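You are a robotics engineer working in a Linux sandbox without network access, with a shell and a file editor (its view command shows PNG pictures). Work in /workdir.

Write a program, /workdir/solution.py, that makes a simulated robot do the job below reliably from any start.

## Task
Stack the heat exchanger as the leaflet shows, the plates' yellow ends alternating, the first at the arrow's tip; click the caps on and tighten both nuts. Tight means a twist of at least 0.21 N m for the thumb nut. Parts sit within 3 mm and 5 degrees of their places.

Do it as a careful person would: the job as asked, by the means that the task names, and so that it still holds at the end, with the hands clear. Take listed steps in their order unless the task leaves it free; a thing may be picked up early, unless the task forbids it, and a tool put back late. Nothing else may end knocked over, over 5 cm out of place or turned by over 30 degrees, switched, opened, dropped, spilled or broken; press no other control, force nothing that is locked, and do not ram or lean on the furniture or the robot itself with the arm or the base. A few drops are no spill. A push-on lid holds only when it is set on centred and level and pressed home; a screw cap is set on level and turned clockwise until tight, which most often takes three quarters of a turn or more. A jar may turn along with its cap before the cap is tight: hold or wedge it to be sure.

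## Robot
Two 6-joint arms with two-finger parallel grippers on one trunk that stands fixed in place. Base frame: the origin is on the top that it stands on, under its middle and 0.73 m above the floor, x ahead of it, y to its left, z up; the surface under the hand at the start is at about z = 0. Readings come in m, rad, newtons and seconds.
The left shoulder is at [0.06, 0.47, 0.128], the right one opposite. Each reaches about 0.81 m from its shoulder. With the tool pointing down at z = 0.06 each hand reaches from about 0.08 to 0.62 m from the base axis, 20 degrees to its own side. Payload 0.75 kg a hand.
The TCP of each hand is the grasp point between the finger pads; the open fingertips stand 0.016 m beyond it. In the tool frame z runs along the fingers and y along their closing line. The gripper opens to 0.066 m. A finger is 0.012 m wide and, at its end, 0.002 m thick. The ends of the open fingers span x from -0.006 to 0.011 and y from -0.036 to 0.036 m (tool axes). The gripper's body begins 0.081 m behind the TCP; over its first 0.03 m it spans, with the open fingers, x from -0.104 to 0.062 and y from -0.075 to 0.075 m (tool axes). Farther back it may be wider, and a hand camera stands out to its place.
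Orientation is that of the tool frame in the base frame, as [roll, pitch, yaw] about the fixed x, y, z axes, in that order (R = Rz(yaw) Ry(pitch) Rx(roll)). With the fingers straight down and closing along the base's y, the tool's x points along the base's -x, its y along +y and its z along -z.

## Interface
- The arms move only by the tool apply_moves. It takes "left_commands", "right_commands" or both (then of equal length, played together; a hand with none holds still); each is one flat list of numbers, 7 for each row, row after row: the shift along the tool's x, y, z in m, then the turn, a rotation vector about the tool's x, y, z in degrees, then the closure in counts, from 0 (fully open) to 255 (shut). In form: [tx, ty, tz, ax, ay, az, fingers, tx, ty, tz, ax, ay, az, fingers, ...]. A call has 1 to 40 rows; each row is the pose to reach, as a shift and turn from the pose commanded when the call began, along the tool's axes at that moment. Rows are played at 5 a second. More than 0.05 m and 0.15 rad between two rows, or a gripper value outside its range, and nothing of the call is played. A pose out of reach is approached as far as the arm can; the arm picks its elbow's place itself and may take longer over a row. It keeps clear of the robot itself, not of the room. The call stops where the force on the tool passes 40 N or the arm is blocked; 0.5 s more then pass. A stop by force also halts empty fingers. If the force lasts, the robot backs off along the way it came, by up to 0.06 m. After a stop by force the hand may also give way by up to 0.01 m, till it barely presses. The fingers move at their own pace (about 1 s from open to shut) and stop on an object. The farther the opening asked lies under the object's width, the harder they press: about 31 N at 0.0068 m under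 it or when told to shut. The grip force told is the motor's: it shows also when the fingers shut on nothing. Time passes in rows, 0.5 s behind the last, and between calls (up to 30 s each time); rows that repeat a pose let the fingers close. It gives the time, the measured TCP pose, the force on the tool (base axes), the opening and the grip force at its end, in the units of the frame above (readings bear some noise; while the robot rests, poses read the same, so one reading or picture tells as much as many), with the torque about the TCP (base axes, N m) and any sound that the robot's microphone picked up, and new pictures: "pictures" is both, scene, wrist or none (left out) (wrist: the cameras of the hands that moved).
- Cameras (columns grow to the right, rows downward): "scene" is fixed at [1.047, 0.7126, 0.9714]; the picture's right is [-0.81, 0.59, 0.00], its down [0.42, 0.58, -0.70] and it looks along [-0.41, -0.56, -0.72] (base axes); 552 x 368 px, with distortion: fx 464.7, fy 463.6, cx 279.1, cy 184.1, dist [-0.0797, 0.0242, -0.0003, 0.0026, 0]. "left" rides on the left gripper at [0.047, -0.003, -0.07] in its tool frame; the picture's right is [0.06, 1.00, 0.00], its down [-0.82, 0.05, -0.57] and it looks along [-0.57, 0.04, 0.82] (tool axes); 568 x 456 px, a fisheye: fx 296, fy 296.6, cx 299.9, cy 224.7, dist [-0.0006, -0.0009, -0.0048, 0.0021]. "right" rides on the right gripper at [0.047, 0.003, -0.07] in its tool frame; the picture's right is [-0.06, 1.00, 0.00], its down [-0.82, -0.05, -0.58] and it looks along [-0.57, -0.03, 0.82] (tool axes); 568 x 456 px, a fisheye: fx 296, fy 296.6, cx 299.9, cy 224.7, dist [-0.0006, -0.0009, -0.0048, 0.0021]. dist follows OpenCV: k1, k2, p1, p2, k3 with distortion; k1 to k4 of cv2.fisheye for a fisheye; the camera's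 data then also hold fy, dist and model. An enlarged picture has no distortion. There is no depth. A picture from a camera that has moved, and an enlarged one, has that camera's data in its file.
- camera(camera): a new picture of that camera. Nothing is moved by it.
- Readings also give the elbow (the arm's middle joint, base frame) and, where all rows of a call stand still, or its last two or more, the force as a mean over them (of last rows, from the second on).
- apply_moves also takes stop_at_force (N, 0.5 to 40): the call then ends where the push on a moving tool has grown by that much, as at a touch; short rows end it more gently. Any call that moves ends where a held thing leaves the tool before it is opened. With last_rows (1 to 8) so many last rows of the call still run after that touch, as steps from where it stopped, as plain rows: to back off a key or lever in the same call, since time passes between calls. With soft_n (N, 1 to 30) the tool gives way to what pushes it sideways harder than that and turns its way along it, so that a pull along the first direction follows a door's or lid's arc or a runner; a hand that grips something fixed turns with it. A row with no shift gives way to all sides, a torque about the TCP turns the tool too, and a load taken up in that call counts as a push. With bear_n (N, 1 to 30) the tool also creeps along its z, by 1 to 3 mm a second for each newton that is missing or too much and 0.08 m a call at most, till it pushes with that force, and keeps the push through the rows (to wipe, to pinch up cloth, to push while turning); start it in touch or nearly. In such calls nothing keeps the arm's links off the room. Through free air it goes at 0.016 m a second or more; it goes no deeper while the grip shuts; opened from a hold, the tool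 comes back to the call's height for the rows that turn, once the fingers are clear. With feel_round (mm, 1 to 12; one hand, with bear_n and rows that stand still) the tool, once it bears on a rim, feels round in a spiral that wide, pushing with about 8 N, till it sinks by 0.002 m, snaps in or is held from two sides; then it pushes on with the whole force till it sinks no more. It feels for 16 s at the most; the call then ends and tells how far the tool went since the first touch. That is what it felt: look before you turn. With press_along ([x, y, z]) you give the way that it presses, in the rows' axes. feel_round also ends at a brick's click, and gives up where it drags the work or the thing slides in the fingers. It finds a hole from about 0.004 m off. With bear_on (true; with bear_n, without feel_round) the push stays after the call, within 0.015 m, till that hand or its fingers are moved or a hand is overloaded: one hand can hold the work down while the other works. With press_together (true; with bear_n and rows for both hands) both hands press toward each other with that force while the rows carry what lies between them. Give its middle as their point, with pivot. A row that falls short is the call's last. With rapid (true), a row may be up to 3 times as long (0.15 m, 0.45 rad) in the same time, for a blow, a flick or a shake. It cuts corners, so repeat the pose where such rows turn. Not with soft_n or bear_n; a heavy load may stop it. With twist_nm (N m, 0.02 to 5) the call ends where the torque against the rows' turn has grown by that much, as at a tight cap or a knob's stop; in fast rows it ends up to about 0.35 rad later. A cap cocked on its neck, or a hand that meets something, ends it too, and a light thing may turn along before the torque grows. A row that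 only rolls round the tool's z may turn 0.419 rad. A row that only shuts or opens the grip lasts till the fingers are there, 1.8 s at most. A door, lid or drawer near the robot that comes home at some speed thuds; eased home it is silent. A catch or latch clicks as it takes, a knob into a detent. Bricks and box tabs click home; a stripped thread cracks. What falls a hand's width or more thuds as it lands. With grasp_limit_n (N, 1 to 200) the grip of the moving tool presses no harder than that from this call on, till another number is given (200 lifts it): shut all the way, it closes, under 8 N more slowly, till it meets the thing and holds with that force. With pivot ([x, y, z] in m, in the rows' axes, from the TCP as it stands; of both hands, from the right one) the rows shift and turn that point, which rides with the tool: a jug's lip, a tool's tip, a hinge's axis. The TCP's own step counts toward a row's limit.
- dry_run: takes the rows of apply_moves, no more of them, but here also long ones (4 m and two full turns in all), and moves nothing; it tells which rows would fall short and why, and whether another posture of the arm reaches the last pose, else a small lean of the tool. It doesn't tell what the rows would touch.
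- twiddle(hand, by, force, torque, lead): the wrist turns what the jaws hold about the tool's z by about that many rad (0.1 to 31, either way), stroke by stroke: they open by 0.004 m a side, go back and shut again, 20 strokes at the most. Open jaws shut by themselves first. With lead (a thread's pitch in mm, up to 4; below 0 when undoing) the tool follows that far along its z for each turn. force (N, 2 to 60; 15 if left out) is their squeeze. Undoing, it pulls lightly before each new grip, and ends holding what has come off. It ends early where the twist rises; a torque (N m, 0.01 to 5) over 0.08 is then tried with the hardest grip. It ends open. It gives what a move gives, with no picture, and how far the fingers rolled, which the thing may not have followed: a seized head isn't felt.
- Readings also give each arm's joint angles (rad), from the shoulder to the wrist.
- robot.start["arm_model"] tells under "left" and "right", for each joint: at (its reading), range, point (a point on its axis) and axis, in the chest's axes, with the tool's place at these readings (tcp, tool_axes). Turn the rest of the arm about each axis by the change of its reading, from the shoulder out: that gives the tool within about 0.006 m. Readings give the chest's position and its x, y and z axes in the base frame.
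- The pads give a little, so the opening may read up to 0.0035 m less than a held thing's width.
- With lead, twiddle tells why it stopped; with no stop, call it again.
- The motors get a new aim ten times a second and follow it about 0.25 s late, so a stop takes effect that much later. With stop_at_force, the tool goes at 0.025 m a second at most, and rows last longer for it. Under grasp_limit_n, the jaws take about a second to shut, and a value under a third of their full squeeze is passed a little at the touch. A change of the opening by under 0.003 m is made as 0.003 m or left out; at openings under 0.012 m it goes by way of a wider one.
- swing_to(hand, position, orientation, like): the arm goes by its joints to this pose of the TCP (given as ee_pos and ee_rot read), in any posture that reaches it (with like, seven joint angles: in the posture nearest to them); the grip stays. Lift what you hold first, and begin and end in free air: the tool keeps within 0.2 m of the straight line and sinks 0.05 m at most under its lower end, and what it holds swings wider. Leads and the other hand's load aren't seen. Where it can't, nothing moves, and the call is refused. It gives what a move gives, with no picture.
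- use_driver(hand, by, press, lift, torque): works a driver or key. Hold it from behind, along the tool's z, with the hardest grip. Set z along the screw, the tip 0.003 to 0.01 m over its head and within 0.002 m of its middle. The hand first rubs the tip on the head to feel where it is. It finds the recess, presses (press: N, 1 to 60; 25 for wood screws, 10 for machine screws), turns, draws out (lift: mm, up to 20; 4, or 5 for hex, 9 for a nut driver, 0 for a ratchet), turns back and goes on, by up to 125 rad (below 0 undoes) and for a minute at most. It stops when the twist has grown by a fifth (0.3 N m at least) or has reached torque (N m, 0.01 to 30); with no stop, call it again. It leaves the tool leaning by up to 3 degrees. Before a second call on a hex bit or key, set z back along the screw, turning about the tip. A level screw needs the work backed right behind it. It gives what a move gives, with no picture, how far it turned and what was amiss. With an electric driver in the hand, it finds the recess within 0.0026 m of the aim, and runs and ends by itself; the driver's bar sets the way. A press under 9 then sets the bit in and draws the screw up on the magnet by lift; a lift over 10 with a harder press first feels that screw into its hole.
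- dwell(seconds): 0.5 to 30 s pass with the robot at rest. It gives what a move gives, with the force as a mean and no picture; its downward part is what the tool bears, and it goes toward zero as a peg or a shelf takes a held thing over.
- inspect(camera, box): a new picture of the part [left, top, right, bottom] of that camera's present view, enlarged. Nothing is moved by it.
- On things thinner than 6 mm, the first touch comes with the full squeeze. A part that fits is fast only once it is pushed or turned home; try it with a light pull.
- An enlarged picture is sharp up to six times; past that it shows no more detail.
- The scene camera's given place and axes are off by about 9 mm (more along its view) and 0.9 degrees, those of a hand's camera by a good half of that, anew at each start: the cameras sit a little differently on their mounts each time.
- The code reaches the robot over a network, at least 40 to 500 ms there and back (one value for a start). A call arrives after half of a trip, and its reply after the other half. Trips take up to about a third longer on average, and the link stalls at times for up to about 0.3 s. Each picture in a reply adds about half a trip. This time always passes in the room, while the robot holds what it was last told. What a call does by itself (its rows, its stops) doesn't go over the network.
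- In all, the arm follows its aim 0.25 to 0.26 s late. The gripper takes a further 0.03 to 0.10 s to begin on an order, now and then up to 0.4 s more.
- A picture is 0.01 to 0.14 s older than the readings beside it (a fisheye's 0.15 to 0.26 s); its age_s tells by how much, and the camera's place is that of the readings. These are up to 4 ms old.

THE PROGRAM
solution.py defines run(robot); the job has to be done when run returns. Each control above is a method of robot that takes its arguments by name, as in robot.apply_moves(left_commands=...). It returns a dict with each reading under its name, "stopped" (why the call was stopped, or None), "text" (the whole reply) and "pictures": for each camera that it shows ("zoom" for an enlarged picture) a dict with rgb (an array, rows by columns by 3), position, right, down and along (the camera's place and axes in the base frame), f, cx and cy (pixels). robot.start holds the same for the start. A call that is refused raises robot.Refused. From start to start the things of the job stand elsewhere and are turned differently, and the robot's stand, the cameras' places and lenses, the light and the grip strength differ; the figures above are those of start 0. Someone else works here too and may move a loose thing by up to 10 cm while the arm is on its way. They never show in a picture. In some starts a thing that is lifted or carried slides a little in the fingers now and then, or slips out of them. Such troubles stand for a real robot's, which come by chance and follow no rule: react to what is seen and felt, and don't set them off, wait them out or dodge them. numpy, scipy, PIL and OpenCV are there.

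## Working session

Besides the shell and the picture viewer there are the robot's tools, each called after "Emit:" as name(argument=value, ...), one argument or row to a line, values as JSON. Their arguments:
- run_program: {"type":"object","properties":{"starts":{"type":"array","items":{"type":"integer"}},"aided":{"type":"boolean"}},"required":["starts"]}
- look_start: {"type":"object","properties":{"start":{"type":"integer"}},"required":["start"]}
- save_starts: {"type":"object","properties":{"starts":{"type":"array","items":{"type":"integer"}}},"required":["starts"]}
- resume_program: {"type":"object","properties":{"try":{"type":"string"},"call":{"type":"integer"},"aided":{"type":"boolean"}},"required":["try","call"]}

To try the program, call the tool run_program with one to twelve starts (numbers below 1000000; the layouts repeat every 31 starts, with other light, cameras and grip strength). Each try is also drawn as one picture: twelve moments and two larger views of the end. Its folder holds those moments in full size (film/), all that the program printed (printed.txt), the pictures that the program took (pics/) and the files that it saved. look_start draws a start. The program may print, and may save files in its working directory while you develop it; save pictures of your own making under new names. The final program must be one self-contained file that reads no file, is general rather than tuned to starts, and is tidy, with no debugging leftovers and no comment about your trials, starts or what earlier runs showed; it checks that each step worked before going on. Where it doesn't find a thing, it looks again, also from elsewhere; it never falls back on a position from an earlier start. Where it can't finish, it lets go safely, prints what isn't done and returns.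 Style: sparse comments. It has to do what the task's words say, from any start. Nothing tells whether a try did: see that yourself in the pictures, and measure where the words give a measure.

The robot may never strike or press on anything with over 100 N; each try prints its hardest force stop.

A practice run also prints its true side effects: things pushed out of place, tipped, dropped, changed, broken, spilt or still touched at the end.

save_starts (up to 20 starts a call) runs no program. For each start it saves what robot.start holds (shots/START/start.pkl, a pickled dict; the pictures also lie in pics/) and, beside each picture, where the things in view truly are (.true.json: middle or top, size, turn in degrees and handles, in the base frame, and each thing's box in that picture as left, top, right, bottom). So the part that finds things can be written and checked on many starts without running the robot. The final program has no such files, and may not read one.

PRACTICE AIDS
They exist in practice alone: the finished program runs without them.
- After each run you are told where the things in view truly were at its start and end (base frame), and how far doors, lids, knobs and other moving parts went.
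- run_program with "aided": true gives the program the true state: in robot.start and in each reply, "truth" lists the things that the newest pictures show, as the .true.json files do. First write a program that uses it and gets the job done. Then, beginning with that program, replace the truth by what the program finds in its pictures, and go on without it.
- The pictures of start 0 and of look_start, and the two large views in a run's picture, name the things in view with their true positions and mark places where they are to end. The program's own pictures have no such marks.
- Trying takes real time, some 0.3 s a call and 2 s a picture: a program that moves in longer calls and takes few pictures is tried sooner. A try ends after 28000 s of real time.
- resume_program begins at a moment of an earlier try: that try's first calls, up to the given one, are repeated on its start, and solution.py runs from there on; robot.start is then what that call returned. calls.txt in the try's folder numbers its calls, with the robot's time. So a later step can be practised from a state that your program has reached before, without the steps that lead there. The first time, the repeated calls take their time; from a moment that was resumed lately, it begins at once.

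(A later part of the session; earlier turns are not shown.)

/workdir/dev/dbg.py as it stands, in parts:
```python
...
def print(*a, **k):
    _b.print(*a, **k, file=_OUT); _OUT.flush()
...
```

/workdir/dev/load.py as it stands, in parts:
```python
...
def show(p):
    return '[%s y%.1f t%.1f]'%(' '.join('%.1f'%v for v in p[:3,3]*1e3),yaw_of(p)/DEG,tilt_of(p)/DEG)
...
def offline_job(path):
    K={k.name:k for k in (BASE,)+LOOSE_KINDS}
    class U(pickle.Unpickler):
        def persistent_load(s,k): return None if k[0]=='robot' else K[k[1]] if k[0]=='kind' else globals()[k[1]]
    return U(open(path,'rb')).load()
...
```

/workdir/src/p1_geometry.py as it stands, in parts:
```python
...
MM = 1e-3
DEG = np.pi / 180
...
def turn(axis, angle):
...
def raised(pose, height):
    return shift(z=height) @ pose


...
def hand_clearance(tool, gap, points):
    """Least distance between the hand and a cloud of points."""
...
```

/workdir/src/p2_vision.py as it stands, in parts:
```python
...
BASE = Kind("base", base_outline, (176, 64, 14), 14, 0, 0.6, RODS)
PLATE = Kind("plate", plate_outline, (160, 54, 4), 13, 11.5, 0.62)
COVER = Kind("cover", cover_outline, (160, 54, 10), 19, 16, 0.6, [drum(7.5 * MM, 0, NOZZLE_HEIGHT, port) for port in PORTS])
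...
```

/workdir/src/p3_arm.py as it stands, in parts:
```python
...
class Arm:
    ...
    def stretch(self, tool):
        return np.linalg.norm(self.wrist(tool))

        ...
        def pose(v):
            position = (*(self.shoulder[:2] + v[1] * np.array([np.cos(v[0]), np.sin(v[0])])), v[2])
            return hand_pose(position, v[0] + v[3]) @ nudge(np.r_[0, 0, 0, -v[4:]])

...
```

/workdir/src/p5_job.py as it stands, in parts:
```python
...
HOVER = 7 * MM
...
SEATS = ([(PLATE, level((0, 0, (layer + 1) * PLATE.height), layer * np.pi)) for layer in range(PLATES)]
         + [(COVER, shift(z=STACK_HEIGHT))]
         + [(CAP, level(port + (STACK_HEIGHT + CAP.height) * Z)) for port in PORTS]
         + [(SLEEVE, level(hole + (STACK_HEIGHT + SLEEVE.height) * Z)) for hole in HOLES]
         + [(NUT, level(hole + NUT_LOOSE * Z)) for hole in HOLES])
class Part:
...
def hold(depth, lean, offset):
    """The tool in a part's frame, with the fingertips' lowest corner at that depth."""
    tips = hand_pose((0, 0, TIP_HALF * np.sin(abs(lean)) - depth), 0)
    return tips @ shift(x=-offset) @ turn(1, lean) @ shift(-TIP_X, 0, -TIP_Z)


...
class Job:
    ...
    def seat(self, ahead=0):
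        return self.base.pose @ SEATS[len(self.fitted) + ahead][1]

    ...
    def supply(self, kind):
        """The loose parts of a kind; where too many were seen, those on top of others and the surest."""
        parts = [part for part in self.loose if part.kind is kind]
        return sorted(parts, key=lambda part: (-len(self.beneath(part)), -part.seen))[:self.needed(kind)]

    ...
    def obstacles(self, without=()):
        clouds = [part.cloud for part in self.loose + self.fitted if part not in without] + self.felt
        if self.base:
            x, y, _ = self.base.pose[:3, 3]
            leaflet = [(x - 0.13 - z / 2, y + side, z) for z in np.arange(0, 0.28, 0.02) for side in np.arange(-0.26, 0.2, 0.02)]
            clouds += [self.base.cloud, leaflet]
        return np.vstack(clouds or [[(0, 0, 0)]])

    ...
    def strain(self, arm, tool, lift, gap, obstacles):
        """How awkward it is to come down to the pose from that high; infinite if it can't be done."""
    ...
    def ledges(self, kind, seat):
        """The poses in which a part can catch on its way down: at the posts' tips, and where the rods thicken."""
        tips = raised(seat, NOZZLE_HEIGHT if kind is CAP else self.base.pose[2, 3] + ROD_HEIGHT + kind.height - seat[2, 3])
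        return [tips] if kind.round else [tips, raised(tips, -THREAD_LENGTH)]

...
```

```bash
cd /workdir; cat src/p1_geometry.py; cat dev/e22.py; cat dev/off3.py; cat dev/build.py
```

```text
"""Assembles the plate heat exchanger: plates, cover, port caps, sleeves and thumb nuts.

The hand cameras find the parts and calibrate the arms. Poses are 4x4 matrices in the base
frame. A part's origin is the middle of its top; its x points to the yellow end or arrow tip.
"""
import contextlib
import itertools

import cv2
import numpy as np
from scipy.optimize import least_squares, linear_sum_assignment
from scipy.spatial import ConvexHull, cKDTree
from scipy.spatial.transform import Rotation

MM = 1e-3
DEG = np.pi / 180
X, Y, Z = np.eye(3)


# ---------------------------------------------------------------- geometry

def frame(rotation=np.eye(3), position=(0, 0, 0)):
    pose = np.eye(4)
    pose[:3, :3], pose[:3, 3] = rotation, position
    return pose


def shift(x=0.0, y=0.0, z=0.0):
    return frame(position=(x, y, z))


def turn(axis, angle):
    pose = np.eye(4)
    i, j = (axis + 1) % 3, (axis + 2) % 3
    pose[i, i] = pose[j, j] = np.cos(angle)
    pose[j, i] = np.sin(angle)
    pose[i, j] = -pose[j, i]
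    return pose


def inverse(pose):
    return frame(pose[:3, :3].T, -pose[:3, :3].T @ pose[:3, 3])


def carry(pose, points):
    return np.asarray(points) @ pose[:3, :3].T + pose[:3, 3]


def nudge(step):
    """Pose from a shift and a rotation vector."""
    return frame(cv2.Rodrigues(np.array(step[3:], float))[0], step[:3])


def difference(a, b):
    """Shift and rotation vector from pose a to pose b, in a's axes."""
    step = inverse(a) @ b
    return np.r_[step[:3, 3], Rotation.from_matrix(step[:3, :3]).as_rotvec()]


def wrap(angle):
    return (angle + np.pi) % (2 * np.pi) - np.pi


def yaw_of(pose):
    return np.arctan2(pose[1, 0], pose[0, 0])


def tilt_of(pose):
    return np.arccos(np.clip(pose[2, 2], -1, 1))


def level(position, yaw=0.0):
    return shift(*position) @ turn(2, yaw)


def raised(pose, height):
    return shift(z=height) @ pose


def apart(a, b):
    return np.linalg.norm(a[:2, 3] - b[:2, 3])


def groups(poses, radius):
    """Lists of the indices of poses that lie together."""
    left, found = list(range(len(poses))), []
    while left:
        near = max(([j for j in left if apart(poses[i], poses[j]) < radius] for i in left), key=len)
        found.append(near)
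        left = [i for i in left if i not in near]
    return found


def consensus(poses):
    """The level pose in the middle of several sightings."""
    yaws = np.array([yaw_of(pose) for pose in poses])
    yaw = yaws[np.abs(wrap(yaws[:, None] - yaws)).sum(1).argmin()]
    return level(np.median([pose[:3, 3] for pose in poses], axis=0), yaw)


def hand_pose(position, heading, lean=0.0, roll=0.0):
    """Fingers down, camera behind; lean tips the wrist toward the heading."""
    return level(position, heading) @ turn(1, lean) @ turn(0, roll) @ turn(1, np.pi)


class Solid:
    """Convex body given by its corners."""

    def __init__(self, corners):
        self.corners = np.array(corners, float)
        self.planes = np.unique(ConvexHull(self.corners).equations.round(7), axis=0)

    def cloud(self, pitch):
        """Points on its edges and diagonals, about a pitch apart."""
        points = np.vstack([self.corners] + [np.linspace(a, b, int(np.linalg.norm(b - a) / pitch) + 2)
                                             for a, b in itertools.combinations(self.corners, 2)])
        return points[np.unique((points / (0.7 * pitch)).round(), axis=0, return_index=True)[1]]

    def distance(self, points):
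        return (points @ self.planes[:, :3].T + self.planes[:, 3]).max(-1)

    def hides(self, eye, points, margin):
        start = self.planes[:, :3] @ eye + self.planes[:, 3] - margin
        rate = (points - eye) @ self.planes[:, :3].T
        with np.errstate(divide="ignore", invalid="ignore"):
            cross = -start / rate
        enter = np.where(rate < 0, cross, 0).max(-1)
        leave = np.where(rate >= 0, cross, 1).min(-1)
        return np.maximum(enter, 0) < np.minimum(leave, 1)


def block(xs, ys, zs):
    return Solid(np.array(list(itertools.product(xs, ys, zs))) * MM)


def drum(radius, low, high, centre=(0, 0, 0)):
    angles = np.arange(12) * np.pi / 6
    return Solid(np.add(centre, [(radius * np.cos(a), radius * np.sin(a), z) for a in angles for z in (low, high)]))


# The hand in tool axes. A finger's y counts from the inner face of its tip.
TIP_X, TIP_Z, TIP_HALF = 4 * MM, 16 * MM, 5 * MM
FINGER = Solid(np.array([(x, y, z) for xs, ys, z in (((-1, 9), (0, 2), 16), ((-13, 21), (2, 22), -30),
                                                     ((-25, 35), (3, 26), -52), ((-18, 26), (3, 26), -81))
                         for x in xs for y in ys]) * MM)
HAND_BODY = (block((-20, 26), (-75, 75), (-200, -81)), block((-106, 0), (-40, 40), (-150, -82)),
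             block((20, 69), (-14, 14), (-92, -66)))
OPEN_GAP = 66 * MM


def finger_frames(gap):
    return shift(y=-gap / 2) @ np.diag([1.0, -1, 1, 1]), shift(y=gap / 2)


def hand_clearance(tool, gap, points):
    """Least distance between the hand and a cloud of points."""
    local = carry(inverse(tool), points)
    local = local[np.abs(local).max(1) < 0.16]
    if not len(local):
        return 1.0
    folded = np.c_[local[:, 0], np.abs(local[:, 1]) - gap / 2, local[:, 2]]
    return min(solid.distance(cloud).min() for solid, cloud in
               [(FINGER, folded)] + [(body, local) for body in HAND_BODY])


def hand_cloud(gap):
    fingers = [carry(side, FINGER.cloud(15 * MM)) for side in finger_frames(gap)]
    return np.vstack(fingers + [body.cloud(25 * MM) for body in HAND_BODY])


def headroom(body, obstacles, berth):
    """How far one cloud of points lies above those of another that are within the berth sideways."""
    near = cKDTree(body[:, :2]).sparse_distance_matrix(cKDTree(obstacles[:, :2]), berth, output_type="ndarray")
    return (body[near["i"], 2] - obstacles[near["j"], 2]).min(initial=1.0)


# practice only: pushes two plates together, then has them fitted
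def run(robot):
    robot=_Counter(robot); now=robot.dwell(seconds=0.5)
    job=load_state(robot,'/workdir/runs/'+_STATE); Part.tries=0
    for a in job.arms: a.take(now)
    plates=[p for p in job.loose if p.kind is PLATE]
    near=lambda y: min(plates,key=lambda p: np.linalg.norm(p.pose[:2,3]-(0.415,y)))
    chosen=[]
    for y0,y1 in _PAIRS:
        p,q=near(y0),near(y1); arm=job.arms[y0<0]; s=np.sign(y1-y0); job.take_turn(arm); arm.set_gap(0)
        x,y,z=p.pose[:3,3]; tool=lambda dy,dz: shift(x,y+dy,z+dz)@hold(7*MM,8*DEG,0)
        arm.travel(tool(-s*0.040,0.03),job.obstacles()); arm.move(tool(-s*0.040,0),0.03); arm.move(tool(s*0.002,0),0.02,False); arm.move(tool(-s*0.005,0),0.02,False)
        arm.move(tool(0,0.07)); arm.set_gap(OPEN_GAP); job.loose.remove(p); job.refresh(arm.look())
        print('truth',[(t['centre'],t.get('turn')) for t in _things() if 'chevron' in t['name'] and abs(t['centre'][1]-y1)<0.08])
    supply=Job.supply
    def only(s,kind):
        parts=supply(s,kind)
        if kind is not PLATE or s.grip or not _only[0]: return parts
        return [p for p in parts if any(abs(p.pose[1,3]-(a+b)/2)<0.075 for a,b in _PAIRS) and p.pose[0,3]<0.5] or parts
    _only=[False]; choose=Job.choose
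    def ch(s,kind):
        _only[0]=True
        try: return choose(s,kind)
        finally: _only[0]=False
    Job.supply=only; Job.choose=ch
    step=Job.next_step
    Job.next_step=lambda s: (None,None) if len(s.fitted)>=2*len(_PAIRS) else step(s)
    debug_run(job)
_STATE='041_start143/state_55_done.pkl'
_PAIRS=[(0.356,0.439),(-0.213,-0.296)]
import sys
sys.path.insert(0,'dev')
from load import *
Part.tries=0
class Stop(Exception): pass
def stop(s,a): raise Stop()
Job.take_turn=stop
for f in sys.argv[1:]:
    j=offline_job('runs/'+f);kind=SEATS[len(j.fitted)][0];print(f,len(j.fitted));t=time.time()
    try: g=j.choose(kind);print('  ->',show(g.part.pose),g.arm.side,round(g.cost),round(g.opening*1e3))
    except (Trouble,Stop) as e: print('  ',repr(e))
    print('  ',round(time.time()-t,1),'s')
import sys,glob,re
mode=sys.argv[1]; extra=sys.argv[2:]
src=''.join(open(f).read() for f in sorted(glob.glob('/workdir/src/p*.py')))
lines=src.split('\n')
if mode=='final': lines=[l for l in lines if '# DBG' not in l]
elif mode=='dbg': lines=[l for l in lines if '# DBG2' not in l]
src='\n'.join(lines).rstrip()+'\n'
if mode!='final': src+='\n'+open('/workdir/dev/dbg.py').read()
for f in extra: src+='\n'+open('/workdir/dev/'+f).read()
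open('/workdir/solution.py','w').write(src)
compile(src,'solution.py','exec'); print(len(src.split('\n')),'lines')
```

```bash
cd /workdir; sed -n 1,130p src/p2_vision.py; cat dev/load.py; ls runs/049_start143 runs/048_start143
```

```text
# ---------------------------------------------------------------- the parts' shapes

PLATES = 9
HOLES = np.array([[70 * MM, 0, 0], [-70 * MM, 0, 0]])
PORTS = np.array([[x * 37 * MM, y * 14 * MM, 0] for x in (1, -1) for y in (1, -1)])
ROD_HEIGHT, ROD_RADIUS, THREAD_LENGTH = 89 * MM, 4 * MM, 20 * MM
NOZZLE_HEIGHT = 14 * MM

# Colour weights that fall across an edge, from inside to outside. ANY takes every contrast.
DARK, BLUE, YELLOW = (-0.3, -0.5, -0.2), (-0.7, 0, 0.7), (0.4, 0.3, -0.7)
RED, BRASS, ANY = (0.8, -0.5, -0.3), (0.7, 0.2, -0.6), (0, 0, 0)
ROUGH, PLAIN, ENLARGED = range(3)


def marks(points, along, outward, colour, half):
    """Outline samples; half > 0 makes them the middle of a line of that half width."""
    columns = [np.broadcast_to(np.array(c, float), (len(points), 3)) for c in (points, along, outward, colour)]
    return np.hstack(columns + [np.full((len(points), 1), half)])


def stroke(a, b, colour, half=0.0, outward=None, pitch=2.5 * MM):
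    a, b = np.array(a, float), np.array(b, float)
    length = np.linalg.norm(b - a)
    count = max(2, int(length / pitch))
    along = (b - a) / length
    points = a + (np.arange(count)[:, None] + 0.5) / count * (b - a)
    return marks(points, along, np.cross(along, Z) if outward is None else outward, colour, half)


def ring(centre, radius, colour, half=0.0, count=24):
    angles = np.arange(count) * 2 * np.pi / count
    outward = np.c_[np.cos(angles), np.sin(angles), np.zeros(count)]
    return marks(centre + radius * outward, np.cross(Z, outward), outward, colour, half)


def facing(outline, eye):
    return ((eye - outline[:, :3]) * outline[:, 6:9]).sum(1) > 0


def flanks(centre, radius, low, high, eye, colour, pitch=1.5 * MM):
    """The two silhouette lines of an upright cylinder."""
    toward = (eye - centre)[:2]
    if np.linalg.norm(toward) < 1.6 * radius:
        return np.empty((0, 13))
    lines = []
    for side in (-1, 1):
        angle = np.arctan2(toward[1], toward[0]) + side * np.arccos(radius / np.linalg.norm(toward))
        outward = np.array([np.cos(angle), np.sin(angle), 0])
        foot = centre + radius * outward
        lines.append(stroke(foot + low * Z, foot + high * Z, colour, outward=outward, pitch=pitch))
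    return np.vstack(lines)


def behind_posts(points, eye, centres, radius, height):
    """Which points are hidden by upright cylinders that stand on z = 0."""
    sight = eye - points
    reach = np.clip((height - points[:, 2]) / np.maximum(sight[:, 2], 1e-6), 0, 1)
    hidden = np.zeros(len(points), bool)
    for centre in centres:
        offset = (centre - points)[:, :2]
        share = np.clip((offset * sight[:, :2]).sum(1) / (sight[:, :2] ** 2).sum(1), 0, reach)
        hidden |= np.linalg.norm(offset - share[:, None] * sight[:, :2], axis=1) < radius
    return hidden


def slab_outline(length, width, height, eye, bevel=0.0):
    corners = np.array([(1, -1, 0), (1, 1, 0), (-1, 1, 0), (-1, -1, 0)]) * (length / 2, width / 2, 0)
    outline = np.vstack([stroke(corners[i - 1], corners[i], BLUE, pitch=3 * MM) for i in range(4)])
    outline[:, 2] = np.where(facing(outline, eye), bevel - height, -bevel)
    return outline


def plate_print():
    gasket, chevrons = [], []
    for s in (-1, 1):
        gasket += [stroke(np.array([s * 53.9, -22, 0]) * MM, np.array([s * 53.9, 22, 0]) * MM, DARK, 1.25 * MM),
                   stroke(np.array([-51, s * 24.7, 0]) * MM, np.array([51, s * 24.7, 0]) * MM, DARK, 1.25 * MM)]
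        chevrons += [stroke(np.array([x - 1.9, s * 3, 0]) * MM, np.array([x - 11.4, s * 18, 0]) * MM, DARK, MM)
                     for x in np.arange(6) * 7.5 - 11.7]
    return np.vstack(gasket + [ring(port, 7.75 * MM, DARK, MM) for port in PORTS]), np.vstack(chevrons)


GASKET, CHEVRONS = plate_print()


def plate_outline(eye, detail):
    return GASKET if detail == ROUGH else np.vstack([GASKET, CHEVRONS])


def base_outline(eye, detail):
    arrow = np.array([(40, 0, 0), (9.6, 16, 0), (9.6, 5.8, 0), (-40, 5.8, 0),
                      (-40, -5.8, 0), (9.6, -5.8, 0), (9.6, -16, 0)]) * MM
    rim = slab_outline(176 * MM, 64 * MM, 14 * MM, eye, 0.5 * MM)
    flat = np.vstack([stroke(arrow[i - 1], arrow[i], YELLOW, pitch=1.5 * MM) for i in range(7)]
                     + [rim if detail == ROUGH else rim[~facing(rim, eye)]])
    outline = [flat[~behind_posts(flat[:, :3], eye, HOLES, 5 * MM, ROD_HEIGHT)]]
    for hole in HOLES[:0 if detail == ROUGH else 2]:
        tip = ring(hole + ROD_HEIGHT * Z, 3 * MM, ANY)
        outline += [flanks(hole, ROD_RADIUS, 5 * MM, ROD_HEIGHT - 3 * MM, eye, ANY, 3 * MM), tip]
    return np.vstack(outline)


def cover_outline(eye, detail):
    flat = np.vstack([slab_outline(160 * MM, 54 * MM, 10 * MM, eye)] + [ring(hole, 4.75 * MM, DARK) for hole in HOLES])
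    flat = flat[~behind_posts(flat[:, :3], eye, PORTS, 8.5 * MM, NOZZLE_HEIGHT)]
    rims = [ring(port + NOZZLE_HEIGHT * Z, 5 * MM, DARK) for port in PORTS]
    return np.vstack([flat] + rims)


def drum_outline(radius, height, bevel, colour, eye):
    """Silhouette of an upright cylinder whose top is at z = 0."""
    top = ring(-bevel * Z, radius, colour, count=48)
    foot = ring(-height * Z, radius, colour, count=48)
    return np.vstack([top[~facing(top, eye)], foot[facing(foot, eye)],
                      flanks(np.zeros(3), radius, MM - height, -bevel - MM, eye, colour)])


def cap_outline(eye, detail):
    return drum_outline(11 * MM, 18 * MM, 1.3 * MM, RED, eye)


def sleeve_outline(eye, detail):
    if detail < ENLARGED:
        return drum_outline(9 * MM, 26 * MM, 0.3 * MM, DARK, eye)
    return np.vstack([drum_outline(9 * MM, 25.5 * MM, 0.5 * MM, ANY, eye), ring(np.zeros(3), 5.6 * MM, ANY, count=36)])


def nut_outline(eye, detail):
    return np.vstack([ring(np.zeros(3), 14.4 * MM, BRASS, count=48), ring(np.zeros(3), 4.4 * MM, DARK, count=24)])

import sys,pickle,time,glob
import numpy as np
_src=''.join(open(f).read() for f in sorted(glob.glob('/workdir/src/p*.py')))
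exec('\n'.join(l for l in _src.split('\n') if '# DBG2' not in l))
np.set_printoptions(precision=2,suppress=True,linewidth=220)
def fake_arm(e):
    a=Arm.__new__(Arm);a.side=e['side'];a.sign=1 if a.side=='left' else -1;a.shoulder=e['shoulder'];a.given_mount=e['given'];a.calibration=np.zeros(len(CALIBRATION_SPREAD));return a
def load_pictures(path, calibrated=False):
    L=pickle.load(open(path,'rb'));arms={};P=[]
    for e in L:
        a=arms.setdefault(e['side'],None) or fake_arm(e);arms[e['side']]=a
        if calibrated: a.calibration=e['calibration']
        p=Picture(e['data'],a.true_tool(e['read']),a.mount(),e['gap']);p.arm,p.angles=a,e['read'];p.e=e;P.append(p)
    return arms,P
def repose(p):
    p.tool=p.arm.true_tool(p.angles);p.pose=p.tool@p.arm.mount()
def show(p):
    return '[%s y%.1f t%.1f]'%(' '.join('%.1f'%v for v in p[:3,3]*1e3),yaw_of(p)/DEG,tilt_of(p)/DEG)
def overlay(p,items,scale=2,dots=True):
    im=cv2.resize(p.rgb,None,fx=scale,fy=scale,interpolation=cv2.INTER_CUBIC)
    for shape,pose in items:
        o=shape(carry(inverse(pose),p.pose[:3,3]),PLAIN if p.fisheye else ENLARGED);w=carry(pose,o[:,:3]);seen=p.shows(w,fingers=shape is not finger_outline)
        for q,s in zip(p.pixels(w),seen):
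            if np.isfinite(q).all() and np.abs(q).max()<5000: cv2.circle(im,(int(round((q[0]+.5)*scale-.5)),int(round((q[1]+.5)*scale-.5))),1 if scale>2 else 0,(0,255,0) if s else (255,0,255),-1)
    return im
def save(im,name='/tmp/m.png'): cv2.imwrite(name,im[...,::-1])
def debug_reply(a): pass
def debug_picture(p): pass
def old_job(path):
    d=pickle.load(open(path,'rb'));job=Job.__new__(Job);job.robot=None;job.arms=[];K={k.name:k for k in (BASE,)+LOOSE_KINDS}
    for v in d['arms']:
        a=Arm.__new__(Arm);a.__dict__.update(v);job.arms.append(a)
    job.__dict__.update(d['rest']);mk=lambda t:Part(K[t[0]],t[1])
    job.base=mk(d['base']);job.loose=[mk(t) for t in d['loose']];job.fitted=[mk(t) for t in d['fitted']]
    return job

def offline_job(path):
    K={k.name:k for k in (BASE,)+LOOSE_KINDS}
    class U(pickle.Unpickler):
        def persistent_load(s,k): return None if k[0]=='robot' else K[k[1]] if k[0]=='kind' else globals()[k[1]]
    return U(open(path,'rb')).load()
def debug_nut(a,b): return ''
runs/048_start143:
calls.txt
film
film.png
log.pkl
out.txt
pics
printed.txt
solution.py
state_414_cleared.pkl
state_424_cleared.pkl
state_434_cleared.pkl
state_444_cleared.pkl
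state_454_cleared.pkl
state_464_cleared.pkl
state_474_cleared.pkl
state_484_cleared.pkl

runs/049_start143:
calls.txt
film
film.png
log.pkl
out.txt
pics
printed.txt
solution.py
state_29_cleared.pkl
state_39_cleared.pkl
state_49_cleared.pkl
state_59_cleared.pkl
state_71_cleared.pkl
state_83_cleared.pkl
state_95_cleared.pkl
```

```bash
cd /workdir; sed -n 130,366p src/p2_vision.py
```

```text
def finger_outline(eye, detail):
    far, near = np.array([TIP_X - TIP_HALF, 0, TIP_Z]), np.array([TIP_X + TIP_HALF, 0, TIP_Z])
    back = near + 2 * MM * Y
    edges = np.vstack([stroke(far, near, DARK, outward=-Y, pitch=0.4 * MM),
                       stroke(far, far + np.array([-5, 0.9, -20]) * MM, DARK, outward=-Y, pitch=MM),
                       stroke(back, back + np.array([5, 8.4, -20]) * MM, DARK, outward=X, pitch=MM)])
    pair = [edges.copy(), edges.copy()]
    for outline, side in zip(pair, finger_frames(OPEN_GAP)):
        outline[:, :3] = carry(side, outline[:, :3])
        outline[:, [4, 7]] *= side[1, 1]
    return np.vstack(pair)


def ramp(value, low, high):
    return np.clip((value - low) / (high - low), 0, 1)


def likeness(kind, rgb):
    """How well each pixel of a view from above suits the kind of part."""
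    r, g, b = np.moveaxis(rgb.astype(np.float32) + 4, -1, 0)
    grey = (r + g + b) / 3
    if kind in ("plate", "sleeve"):
        width = 13 if kind == "plate" else 25
        darkness = 1 - grey / cv2.morphologyEx(grey, cv2.MORPH_CLOSE, np.ones((width, width), np.uint8))
        return ramp(darkness, 0.05, 0.5) if kind == "plate" else ramp(darkness, 0.2, 0.45) * ramp(r / b, 2.2, 1.6)
    if kind == "cap":
        return ramp(r / g, 1.3, 1.7) * ramp((g - b) / (r - b + 1e-3), 0.4, 0.25)
    if kind == "nut":
        return ramp(r / b, 1.8, 2.8) * ramp((g - b) / (r - b + 1e-3), 0.25, 0.4)
    return ramp(b / r, 1.1, 1.5)


class Kind:
    def __init__(self, name, outline, size, rest, depth, least_score, posts=()):
        self.name, self.outline, self.least_score = name, outline, least_score
        self.length, self.width, self.height = np.array(size) * MM
        self.rest = rest * MM  # height of its top over the mat, as laid out
        self.depth = depth * MM  # how far under its top the fingertips go
        self.round = self.length == self.width
        self.holes = (np.zeros((1, 3)) if self.round else HOLES) - self.height * Z
        x, y = size[0] / 2, size[1] / 2
        self.solid = drum(x * MM, -self.height, 0) if self.round else block((-x, x), (-y, y), (-size[2], 0))
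        self.cloud = np.vstack([self.solid.cloud(5 * MM)] + [post.cloud(4 * MM) for post in posts])

    def stencil(self, x, y):
        """Where the part's likeness is high, and where it is low."""
        if self.round:
            radius = np.hypot(x, y) - self.width / 2
            return radius < 0, (radius > 6 * MM) & (radius < 16 * MM)
        edge = np.maximum(np.abs(x) - self.length / 2, np.abs(y) - self.width / 2)
        if self.name != "plate":
            return edge < -3 * MM, (edge > 3 * MM) & (edge < 12 * MM)
        port = np.hypot(np.abs(x) - PORTS[0, 0], np.abs(y) - PORTS[0, 1])
        gasket = np.abs(np.maximum(np.abs(x) - 53.9 * MM, np.abs(y) - 24.7 * MM))
        return (port < 8 * MM) | (gasket < 1.2 * MM), (edge < 0) & (port > 11 * MM) & (gasket > 4 * MM) & (np.abs(x) > 28 * MM)


RODS = [drum(ROD_RADIUS, 0, ROD_HEIGHT, hole) for hole in HOLES]
BASE = Kind("base", base_outline, (176, 64, 14), 14, 0, 0.6, RODS)
PLATE = Kind("plate", plate_outline, (160, 54, 4), 13, 11.5, 0.62)
COVER = Kind("cover", cover_outline, (160, 54, 10), 19, 16, 0.6, [drum(7.5 * MM, 0, NOZZLE_HEIGHT, port) for port in PORTS])
CAP = Kind("cap", cap_outline, (22, 22, 18), 18, 13, 0.7)
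SLEEVE = Kind("sleeve", sleeve_outline, (18, 18, 26), 26, 15, 0.7)
NUT = Kind("nut", nut_outline, (29.5, 29.5, 14), 14, 12.5, 0.6)


# ---------------------------------------------------------------- vision

class Sighting:
    def __init__(self, pose, score, share):
        self.pose = pose
        self.score = score  # share of the visible outline that was matched
        self.share = share  # share of the outline that was visible


class Picture:
    """A hand camera's picture, plain or enlarged, with the tool and camera poses it was taken from."""

    def __init__(self, data, tool, mount, gap):
        self.data, self.tool, self.pose, self.gap = data, tool, tool @ mount, gap
        self.rgb = np.ascontiguousarray(data["rgb"])
        self.smooth = cv2.GaussianBlur(self.rgb.astype(np.float32), (0, 0), 0.7)
        self.focal = np.array([data["f"], data.get("fy", data["f"])])
        self.centre = np.array([data["cx"], data["cy"]])
        self.fisheye = data.get("model") == "fisheye"
        self.screens = []  # solids in the way, each with its pose

    def project(self, local):
        if not self.fisheye:
            return local[..., :2] / np.maximum(local[..., 2:], 1e-4) * self.focal + self.centre
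        radius = np.linalg.norm(local[..., :2], axis=-1, keepdims=True) + 1e-12
        angle = np.arctan2(radius, local[..., 2:])
        bent = angle * np.polyval([*self.data["dist"][::-1], 1], angle ** 2)
        return local[..., :2] * bent / radius * self.focal + self.centre

    def pixels(self, points):
        return self.project(carry(inverse(self.pose), points))

    def shows(self, points, border=4, fingers=True):
        pixels = self.pixels(points)
        seen = ((pixels > border) & (pixels < np.array(self.rgb.shape[1::-1]) - 1 - border)).all(-1)
        if self.fisheye:
            seen &= np.linalg.norm((pixels - self.centre) / self.focal, axis=-1) < 1.05
        for solid, pose in self.screens + [(FINGER, self.tool @ side) for side in finger_frames(self.gap) if fingers]:
            seen &= ~solid.hides(carry(inverse(pose), self.pose[:3, 3]), carry(inverse(pose), points), 0.8 * MM)
        return seen

    def sample(self, pixels):
        pixels = pixels.astype(np.float32)
        return cv2.remap(self.smooth, pixels[..., 0], pixels[..., 1], cv2.INTER_CUBIC)

    def match(self, outline, pose, reach):
        """Looks for each mark along its normal. Gives where it is, the normal and whether it was found."""
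        points = outline[:, :3]
        pixels, along, out = (self.pixels(carry(pose, points + 1e-4 * d)) for d in (0, outline[:, 3:6], outline[:, 6:9]))
        normal = (along - pixels)[:, ::-1] * (-1, 1)
        normal /= np.linalg.norm(normal, axis=1, keepdims=True) + 1e-12
        scale = ((out - pixels) * normal).sum(1) * 1e4
        normal *= np.where(scale < 0, -1, 1)[:, None]
        is_line = outline[:, 12] > 0
        half = np.where(is_line, np.maximum(np.abs(scale) * outline[:, 12], 0.9), 0)
        steps = np.linspace(-reach, reach, 2 * int(2 * reach) + 1)

        def fall(offset):
            spots = pixels[:, None] + (steps + offset[:, None])[..., None] * normal[:, None]
            change = self.sample(spots - 0.8 * normal[:, None]) - self.sample(spots + 0.8 * normal[:, None])
            weighted = (change * outline[:, None, 9:12]).sum(-1)
            return np.where(outline[:, 9:12].any(1)[:, None], weighted, np.linalg.norm(change, axis=-1) / 2)

        response = fall(half)
        if is_line.any():
            rise = -fall(-half)
            both = np.minimum((response + rise) / 2, 3 * np.minimum(response, rise))
            response = np.where(is_line[:, None], both, response)
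        best = np.clip((response * np.exp(-0.5 * (steps / reach) ** 2)).argmax(1), 1, len(steps) - 2)
        before, peak, after = (response[np.arange(len(best)), best + k] for k in (-1, 0, 1))
        fine = np.clip(0.5 * (before - after) / np.minimum(before - 2 * peak + after, -1e-6), -1, 1)
        offset = steps[best] + fine * (steps[1] - steps[0])
        return pixels + offset[:, None] * normal, normal, peak > 5

    def fit(self, shape, guess, spread, reach, fingers=True):
        """Moves the guess until the shape's outline lies on the picture's edges."""
        pose = guess
        per_metre = self.focal[0] / np.linalg.norm(guess[:3, 3] - self.pose[:3, 3])
        close = max(0.8, 0.25 * MM * per_metre)
        for share in (1, 0.8, 0.55, 0.35, 0.2, 0, 0):
            window = max(share * reach * per_metre, 2.2 * close)
            detail = ROUGH if share > 0.5 and reach > 2.5 * MM else PLAIN if self.fisheye else ENLARGED
            whole = shape(carry(inverse(pose), self.pose[:3, 3]), detail)
            outline = whole[self.shows(carry(pose, whole[:, :3]), fingers=fingers)]
            if len(outline) < 16:
                return Sighting(guess, 0.0, 0.0)
            targets, normals, found = self.match(outline, pose, window)

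            def misfit(candidate):
                return ((self.pixels(carry(candidate, outline[:, :3])) - targets) * normals).sum(1)

            slope = np.array([misfit(pose @ nudge(1e-5 * e)) - misfit(pose) for e in np.eye(6)]).T * 1e5
            error, drift, step = misfit(pose), difference(guess, pose), np.zeros(6)
            for _ in range(5):
                weight = found / (1 + ((error + slope @ step) / (0.25 * window)) ** 2) / (1.5 * close) ** 2
                step = -np.linalg.solve((slope.T * weight) @ slope + np.diag(spread ** -2.0),
                                        (slope.T * weight) @ error + drift / spread ** 2)
            pose = pose @ nudge(step)
        return Sighting(pose, np.mean(found & (np.abs(misfit(pose)) < close)), len(outline) / len(whole))

    def candidates(self, kind, height, pixel=2 * MM, extent=0.26):
        """Rough poses of things that look like the kind, from a view from above at that height."""
        axis = np.arange(-extent, extent, pixel)
        middle = self.pose[:3, 3] + self.pose[:3, 2] * 0.1
        grid = np.stack(np.broadcast_arrays(middle[0] + axis, middle[1] + axis[:, None], height), -1)
        seen = self.shows(grid)
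        if seen.sum() < 100:
            return []
        view = np.clip(self.sample(self.pixels(grid)), 0, 255)
        view[~seen] = np.median(view[seen], axis=0)
        fitness = cv2.GaussianBlur(likeness(kind.name, view) * seen, (0, 0), 0.8).astype(np.float32)
        count = int((kind.length / 2 + 18 * MM) / pixel)
        x, y = np.meshgrid(*[np.arange(-count, count + 1) * pixel] * 2)
        yaws = np.arange(0, 180, 180 if kind.round else 4) * DEG
        scores = []
        for yaw in yaws:
            high, low = kind.stencil(x * np.cos(yaw) + y * np.sin(yaw), y * np.cos(yaw) - x * np.sin(yaw))
            kernel = (high / high.sum() - low / low.sum()).astype(np.float32)
            scores.append(cv2.filter2D(fitness, -1, kernel, borderType=cv2.BORDER_CONSTANT))
        best, which = np.max(scores, axis=0), np.argmax(scores, axis=0)
        poses = []
        while len(poses) < 7 and best.max() > (0.25 if kind is PLATE else 0.35):
            row, column = np.unravel_index(best.argmax(), best.shape)
            poses.append(level(grid[row, column], yaws[which[row, column]]))
            cv2.circle(best, (int(column), int(row)), int(0.8 * kind.width / pixel), 0, -1)
        return poses

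    def best_fit(self, kind, starts, spread):
        """The best sighting of the part from these starting poses, or None."""
        best, least_score = None, kind.least_score if self.fisheye else 0.5
        for start, reach in [(starts[0], 2 * MM)] + [(start, 6 * MM) for start in starts]:
            sighting = self.fit(kind.outline, start, spread, reach)
            if sighting.score > 0.25:
                sighting = self.fit(kind.outline, sighting.pose, spread, 2 * MM)
            if sighting.share > 0.35 and sighting.score > (best.score + 0.02 if best else least_score):
                if kind is not PLATE or self.yellow_lead(sighting.pose) > -0.1:
                    best = sighting
            if best and best.score > 0.88:
                break
        return best

    def locate(self, kind, guess):
        """The part near the guess, or None."""
        if kind.round:
            return self.best_fit(kind, [guess], np.r_[6 * MM, 6 * MM, 0.7 * MM, np.full(3, 0.5 * DEG)])
        starts = [guess] if kind is COVER else [guess, guess @ turn(2, np.pi)]
        return self.best_fit(kind, starts, np.r_[np.full(3, 15 * MM), np.full(3, 5 * DEG)])

    def yellow_lead(self, pose):
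        """How much more yellow a plate's x end is than its other end; 0 if one is hidden."""
        spots = carry(pose, [[(end * x * MM, y * MM, 0) for x in (62, 68, 74) for y in (-20, -14, 14, 20)] for end in (1, -1)])
        seen = self.shows(spots)
        if not seen.any(1).all():
            return 0.0
        colours = self.sample(self.pixels(spots))
        yellowness = 1 - colours[..., 2] / (colours[..., :2].mean(-1) + 1)
        return np.median(yellowness[0, seen[0]]) - np.median(yellowness[1, seen[1]])

    def detect(self, kind, mat):
        height = mat + kind.rest - (kind.height / 2 if kind.round else 0)
        found = []
        for guess in self.candidates(kind, height):
            guess[2, 3] = mat + kind.rest
            sighting = self.locate(kind, guess)
            if sighting and sighting.share > 0.45 and all(apart(sighting.pose, other.pose) > 0.6 * kind.width for other in found):
                found.append(sighting)
        return found
```

```bash
cd /workdir; cat > /tmp/d1.py <<'EOF'
import sys
sys.path.insert(0,'dev')
from load import *
Part.tries=0
print(len(PLATE.cloud),len(COVER.cloud),len(BASE.cloud))
for f in ['048_start143/state_424_cleared.pkl','048_start143/state_454_cleared.pkl','048_start143/state_484_cleared.pkl']:
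    j=offline_job('runs/'+f);kind=SEATS[len(j.fitted)][0]
    print(f,len(j.fitted),[(p.kind.name,show(p.pose)) for p in j.loose if p.kind is PLATE], show(j.seat()))
    part=j.supply(kind)[0]; seat=j.seat()
    around=j.obstacles(without=[part])
    release = raised(seat, max(kind.depth - kind.height, 0) + 1.5 * MM)
    lift = j.ledges(kind, seat)[0][2, 3] + HOVER - release[2, 3]
    for arm in j.arms:
        for sp in (0,180):
            spin=turn(2,sp*DEG)
            row=[];row2=[]
            for lean in np.arange(0,44,4)*DEG:
                tool=hold(kind.depth,lean,0)
                row.append(j.strain(arm,release@spin@tool,lift,kind.width+4*MM,around))
                t=part.pose@spin@hold(4*MM,lean,0)
                row2.append('%s/%d/%d'%(('%.0f'%j.strain(arm,t,25*MM,66*MM,around)),arm.stretch(raised(t,25*MM))*1e3,hand_clearance(t,66*MM,around)*1e3))
            print(' ',arm.side,sp,'place',np.round(row)); print('      pick',row2)
EOF
python3 /tmp/d1.py; grep -n "drag\|TROUBLE\|touching\|new " runs/048_start143/out.txt | cut -c1-200
```

```text
302 1163 969
048_start143/state_424_cleared.pkl 8 [('plate', '[480.1 61.6 20.7 y89.6 t9.3]')] [420.6 27.3 61.3 y-90.4 t0.0]
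  left 0 place [inf inf inf inf inf inf inf inf inf inf inf]
      pick ['inf/622/-3', 'inf/612/-3', 'inf/603/-3', 'inf/593/-3', 'inf/583/-4', 'inf/573/-5', 'inf/563/-6', 'inf/554/-7', 'inf/545/-8', 'inf/536/-8', 'inf/527/-8']
  left 180 place [inf 39. 27. 26. 25. 25. 24. 23. 22. 22. 21.]
      pick ['inf/627/-3', 'inf/637/-3', 'inf/647/-3', 'inf/656/-3', 'inf/665/-3', 'inf/674/-3', 'inf/682/-3', 'inf/691/-3', 'inf/698/-3', 'inf/706/-3', 'inf/713/-3']
  right 0 place [inf inf inf inf 43. 30. 25. 24. 24. 23. 23.]
      pick ['inf/712/-3', 'inf/723/-3', 'inf/734/-3', 'inf/745/-3', 'inf/756/-4', 'inf/766/-5', 'inf/776/-6', 'inf/785/-7', 'inf/794/-8', 'inf/803/-8', 'inf/811/-8']
  right 180 place [inf inf inf inf inf inf inf inf inf inf inf]
      pick ['inf/706/-3', 'inf/695/-3', 'inf/683/-3', 'inf/672/-3', 'inf/660/-3', 'inf/649/-3', 'inf/638/-3', 'inf/627/-3', 'inf/616/-3', 'inf/606/-3', 'inf/596/-3']
048_start143/state_454_cleared.pkl 8 [('plate', '[502.7 51.0 16.6 y86.7 t1.1]')] [420.6 27.3 61.3 y-90.4 t0.0]
  left 0 place [inf inf inf inf inf inf inf inf inf inf inf]
      pick ['inf/618/0', 'inf/608/0', 'inf/599/0', 'inf/590/0', 'inf/580/0', 'inf/572/0', 'inf/563/0', 'inf/555/0', 'inf/547/-1', 'inf/540/-1', 'inf/533/-1']
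  left 180 place [inf 39. 27. 26. 25. 25. 24. 23. 22. 22. 21.]
      pick ['inf/623/0', 'inf/632/-1', 'inf/642/-1', 'inf/651/-2', 'inf/661/-3', 'inf/670/-3', 'inf/679/-4', 'inf/687/-5', 'inf/696/-5', 'inf/704/-6', 'inf/712/-7']
  right 0 place [inf inf inf inf 43. 30. 25. 24. 24. 23. 23.]
      pick ['inf/694/0', 'inf/706/0', 'inf/718/0', 'inf/730/0', 'inf/741/0', 'inf/752/0', 'inf/763/0', 'inf/773/0', 'inf/783/-1', 'inf/793/-1', 'inf/802/-1']
  right 180 place [inf inf inf inf inf inf inf inf inf inf inf]
      pick ['inf/688/0', 'inf/676/-1', 'inf/665/-1', 'inf/653/-2', 'inf/641/-3', 'inf/630/-3', 'inf/619/-4', 'inf/608/-5', 'inf/598/-5', 'inf/588/-6', 'inf/578/-7']
048_start143/state_484_cleared.pkl 8 [('plate', '[507.1 -5.3 16.6 y86.9 t0.5]')] [420.6 27.3 61.3 y-90.4 t0.0]
  left 0 place [inf inf inf inf inf inf inf inf inf inf inf]
      pick ['inf/662/4', 'inf/651/4', 'inf/641/5', 'inf/631/5', 'inf/621/5', 'inf/612/4', 'inf/602/4', '31/593/4', '24/585/3', '18/576/3', '18/569/3']
  left 180 place [inf 39. 27. 26. 25. 25. 24. 23. 22. 22. 21.]
      pick ['inf/667/4', 'inf/677/3', 'inf/687/3', 'inf/698/2', 'inf/707/2', 'inf/717/1', 'inf/727/0', 'inf/736/0', 'inf/745/0', 'inf/753/-1', 'inf/761/-1']
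  right 0 place [inf inf inf inf 43. 30. 25. 24. 24. 23. 23.]
      pick ['inf/658/4', 'inf/669/4', 'inf/680/5', 'inf/691/5', 'inf/702/5', 'inf/712/4', 'inf/722/4', 'inf/732/4', 'inf/742/3', 'inf/751/3', 'inf/760/3']
  right 180 place [inf inf inf inf inf inf inf inf inf inf inf]
      pick ['inf/652/4', 'inf/640/3', 'inf/629/3', 'inf/618/2', 'inf/607/2', '44/597/1', 'inf/586/0', 'inf/576/0', 'inf/567/0', 'inf/557/-1', 'inf/549/-1']
4:drag plate [476.6 62.1 22.3 y89.5 t16.0] by [25.  0.  0.] left heading 75 lean 24 effort 42
6:   touching [0.32 0.77 5.91] [ 2.2 -1.6 -4.3  7.3  2.1  2.3]
7:   dragged [-6.46  3.82  1.93] [23.3 -0.9 -0.4]
8:TROUBLE call 420 t=894 pic 2 step 8 left at [501.5 71.6 51.5 y-105.0 t155.9]: no plate can be brought to its seat
9:   new plate [480.1 61.6 20.7 y89.6 t9.3] s0.99
11:drag plate [480.1 61.6 20.7 y89.6 t9.3] by [25.  0.  0.] left heading 75 lean 32 effort 43
13:   touching [-2.97  3.66  6.1 ] [ 2.7 -0.9 -4.6  6.5  7.3 -0.5]
14:   dragged [-6.7   3.53  3.22] [24.  -2.   2.5]
15:TROUBLE call 430 t=916 pic 4 step 8 left at [507.7 71.5 53.7 y-105.2 t148.0]: no plate can be brought to its seat
16:   new plate [484.0 61.3 20.3 y88.9 t8.1] s0.99
18:drag plate [484.0 61.3 20.3 y88.9 t8.1] by [25.  0.  0.] left heading 75 lean 32 effort 43
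20:   touching [-0.27  0.71  4.84] [ 4.  -1.1 -4.5  2.9  9.4  3.9]
21:   dragged [-7.38  3.2   3.43] [23.9 -2.8  3.3]
22:TROUBLE call 440 t=936 pic 6 step 8 left at [510.7 69.9 53.8 y-105.0 t147.5]: no plate can be brought to its seat
24:   new plate [489.5 60.2 20.2 y87.5 t7.1] s1.00
26:drag plate [489.5 60.2 20.2 y87.5 t7.1] by [ 22. -13.   0.] left heading 75 lean 32 effort 47
28:   touching [-1.89  2.36  6.45] [ 3.4 -1.1 -4.6  8.7  5.3  7.3]
29:   dragged [-7.75  4.45  3.43] [ 21.5 -12.7   2.8]
30:TROUBLE call 450 t=958 pic 8 step 8 left at [514.3 59.6 53.6 y-104.9 t148.1]: no plate can be brought to its seat
32:   new plate [502.7 51.0 16.6 y86.7 t1.1] s0.99
34:drag plate [502.7 51.0 16.6 y86.7 t1.1] by [ -0. -25.   0.] left heading 105 lean 16 effort 47
36:   touching [-0.03  0.9  10.24] [ 2.2 -1.1 -5.2  2.9  4.8 -4.9]
37:   dragged [-5.41  7.35  5.24] [  4.6 -22.3   5.5]
38:TROUBLE call 460 t=980 pic 10 step 8 left at [504.2 36.7 56.0 y-74.2 t163.3]: no plate can be brought to its seat
39:   new plate [507.8 30.6 15.9 y86.7 t0.5] s1.00
41:drag plate [507.8 30.6 15.9 y86.7 t0.5] by [ -6. -24.   0.] left heading 105 lean 24 effort 48
43:   touching [0.12 0.11 8.98] [ 3.5 -0.2 -4.6  0.7  8.1  1.3]
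44:   dragged [-4.99  6.71  4.7 ] [ -1.1 -21.7   5.8]
45:TROUBLE call 470 t=1001 pic 12 step 8 left at [503.4 18.1 53.7 y-74.8 t155.2]: no plate can be brought to its seat
46:   new plate [507.6 12.2 16.1 y86.8 t0.5] s0.99
48:drag plate [507.6 12.2 16.1 y86.8 t0.5] by [ -6. -24.   0.] left heading 90 lean 32 effort 49
50:   touching [0.43 1.2  8.95] [ 3.6 -1.3 -4.4  3.   7.9 -4.7]
51:   dragged [-5.08  6.66  4.3 ] [ -1.1 -21.4   5.8]
52:TROUBLE call 480 t=1022 pic 14 step 8 left at [506.9 2.5 57.1 y-89.7 t147.6]: no plate can be brought to its seat
53:   new plate [507.1 -5.3 16.6 y86.9 t0.5] s0.99
55:drag plate [507.1 -5.3 16.6 y86.9 t0.5] by [ -6. -24.   0.] right heading -90 lean 32 effort 48
57:   touching [ 1.81 -0.97 13.66] [ 4.2  1.3 -3.9  3.3 13.3 -1.3]
58:   dragged [5.97 6.22 4.26] [ -6.5 -18.6   5.6]
59:TROUBLE call 491 t=1052 pic 16 step 8 right at [500.7 -36.8 47.2 y90.3 t147.6]: no plate can be brought to its seat
```

```bash
cd /workdir; cp -r src src_bak4; cat dev/edit.py; cat dev/dbg.py; cat dev/e19.py; grep -n "FINGERTIPS" src/*.py | head -3; ls runs/042_start150 | head -40
```

```text
def edit(p,*pairs):
    s=open(p).read()
    for a,b in pairs:
        assert s.count(a)==1,(s.count(a),a)
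        s=s.replace(a,b)
    open(p,'w').write(s)
import pickle as _pk, os as _os, time as _time
np.set_printoptions(precision=2, suppress=True, linewidth=220)
_LOG = []
_TRUTH = []
def _things():
    if not _TRUTH: return []
    t = _TRUTH[0]
    return t if isinstance(t, list) else t.get('things', t)
def debug_nut(picture, pose):
    try:
        x = min([x for x in _things() if 'nut' in str(x.get('name', x))], key=lambda x: abs(x['centre'][1] - pose[1, 3]))
        return 'true %s yaw %s' % (x['centre'], [v for k, v in x.items() if 'turn' in k or 'yaw' in k])
    except Exception: return ''
def debug_picture(p):
    _LOG.append(dict(data=p.data, tool=p.tool, pose=p.pose, gap=p.gap, side=p.arm.side, angles=p.angles, given=p.arm.given_mount, shoulder=p.arm.shoulder, calibration=p.arm.calibration.copy(), read=p.arm.angles.copy(), t=p.arm.reply.get('time_s')))
    p.index = len(_LOG) - 1
def debug_save():
    _pk.dump(_LOG, open('log.pkl', 'wb'))
def show(p):
    return '[%s y%.1f t%.1f]'%(' '.join('%.1f'%v for v in p[:3,3]*1e3),yaw_of(p)/DEG,tilt_of(p)/DEG)
_KINDS = {k.name: k for k in (BASE,) + LOOSE_KINDS}
class _Counter:
    def __init__(s, robot): s._r, s.n = robot, 0; s.start, s.Refused = robot.start, robot.Refused
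    def __getattr__(s, name):
        f = getattr(s._r, name)
        def g(**k):
            s.n += 1
            r = f(**k)
            if r.get('truth'): _TRUTH[:] = [r['truth']]
            return r
        return g
import builtins as _b
_OUT = open('out.txt', 'w')
def print(*a, **k):
    _b.print(*a, **k, file=_OUT); _OUT.flush()
def debug_reply(arm):
    extra = [l for l in arm.reply['text'].split('\n') if l and not l.startswith(('left_', 'right_', 'time_s', 'chest', 'left joints', 'right joints'))]
    if extra: print('   reply:', ' / '.join(extra)[:600])
def debug_state(job, tag):
    save_state(job, f'{job.robot.n}_{tag}')
def debug_trouble(job, trouble):
    line = f'TROUBLE call {job.robot.n} t={job.arm.reply["time_s"]:.0f} pic {len(_LOG)} step {len(job.fitted)} {job.arm.side} at {show(job.arm.tool)}: {str(trouble)[:110]}'
    print(line); _b.print(line[:190])
    job.robot.camera(camera='scene')
def save_state(job, tag):
    import copy, io
    class P(_pk.Pickler):
        def persistent_id(s, o):
            if o is job.robot: return ('robot',)
            if isinstance(o, Kind): return ('kind', o.name)
            if isinstance(o, type) and o.__name__ in ('Job', 'Arm', 'Part', 'Grip'): return ('class', o.__name__)
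        def reducer_override(s, o):
            if type(o).__name__ in ('Job', 'Arm', 'Part', 'Grip'): return (object.__new__, (type(o),), o.__dict__)
            return NotImplemented
    with open(f'state_{tag}.pkl', 'wb') as f: P(f).dump(job)
    print(f'## state {tag} t={max(a.reply["time_s"] for a in job.arms)}')
def load_state(robot, path):
    class U(_pk.Unpickler):
        def persistent_load(s, k):
            return robot if k[0] == 'robot' else _KINDS[k[1]] if k[0] == 'kind' else globals()[k[1]]
    return U(open(path, 'rb')).load()
def debug_run(job):
    import traceback
    t0 = _time.time()
    try:
        try: job.work()
        finally: job.withdraw()
    except Exception: print(traceback.format_exc()); _b.print(traceback.format_exc()[-400:])
    _b.print(f'fitted {len(job.fitted)} tight {[int(p.fast) for p in job.fitted[10:]]} t={job.arm.reply["time_s"]:.0f} real {_time.time() - t0:.0f} cpu {_time.process_time():.0f}')
    debug_save()
def run(robot):
    debug_run(Job(_Counter(robot)))
# practice only: goes on from a saved trouble state
def run(robot):
    import glob, traceback
    robot=_Counter(robot); now=robot.dwell(seconds=0.5); best=None
    for f in _STATES:
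        job=load_state(robot,'/workdir/runs/'+f)
        d=sum(np.linalg.norm(np.subtract(a.reply[a.side+'_ee_pos'],now[a.side+'_ee_pos'])) for a in job.arms)
        if not best or d<best[0]: best=(d,job,f)
    d,job,f=best; _b.print(f,round(d,4)); robot.n=int(f.split('_')[-2])+1
    for a in job.arms: a.take(now)
    last=min(len(job.fitted)+_MORE,18 if len(job.fitted)>9 else 9)
    step=Job.next_step
    Job.next_step=lambda s: (None,None) if len(s.fitted)>=last else step(s)
    try: job.recover()
    except Trouble as t: debug_trouble(job,t)
    debug_run(job)
_MORE=2
Part.tries=0
_STATES=['041_start137/state_86_trouble.pkl','041_start142/state_156_trouble.pkl','041_start143/state_410_trouble.pkl']
src/p4_calib.py:20:    return picture.pixels(carry(best.pose, FINGERTIPS))
src/p4_calib.py:23:FINGERTIPS = np.array([(TIP_X + x * TIP_HALF, y * OPEN_GAP / 2, TIP_Z) for x in (-1, 1) for y in (-1, 1)])
src/p4_calib.py:63:        errors += [2 * (own[arm][0].project(carry(inverse(mounts[arm]), FINGERTIPS)) - tips[arm]).ravel() for arm in arms]
calls.txt
film
film.png
pics
printed.txt
solution.py
```

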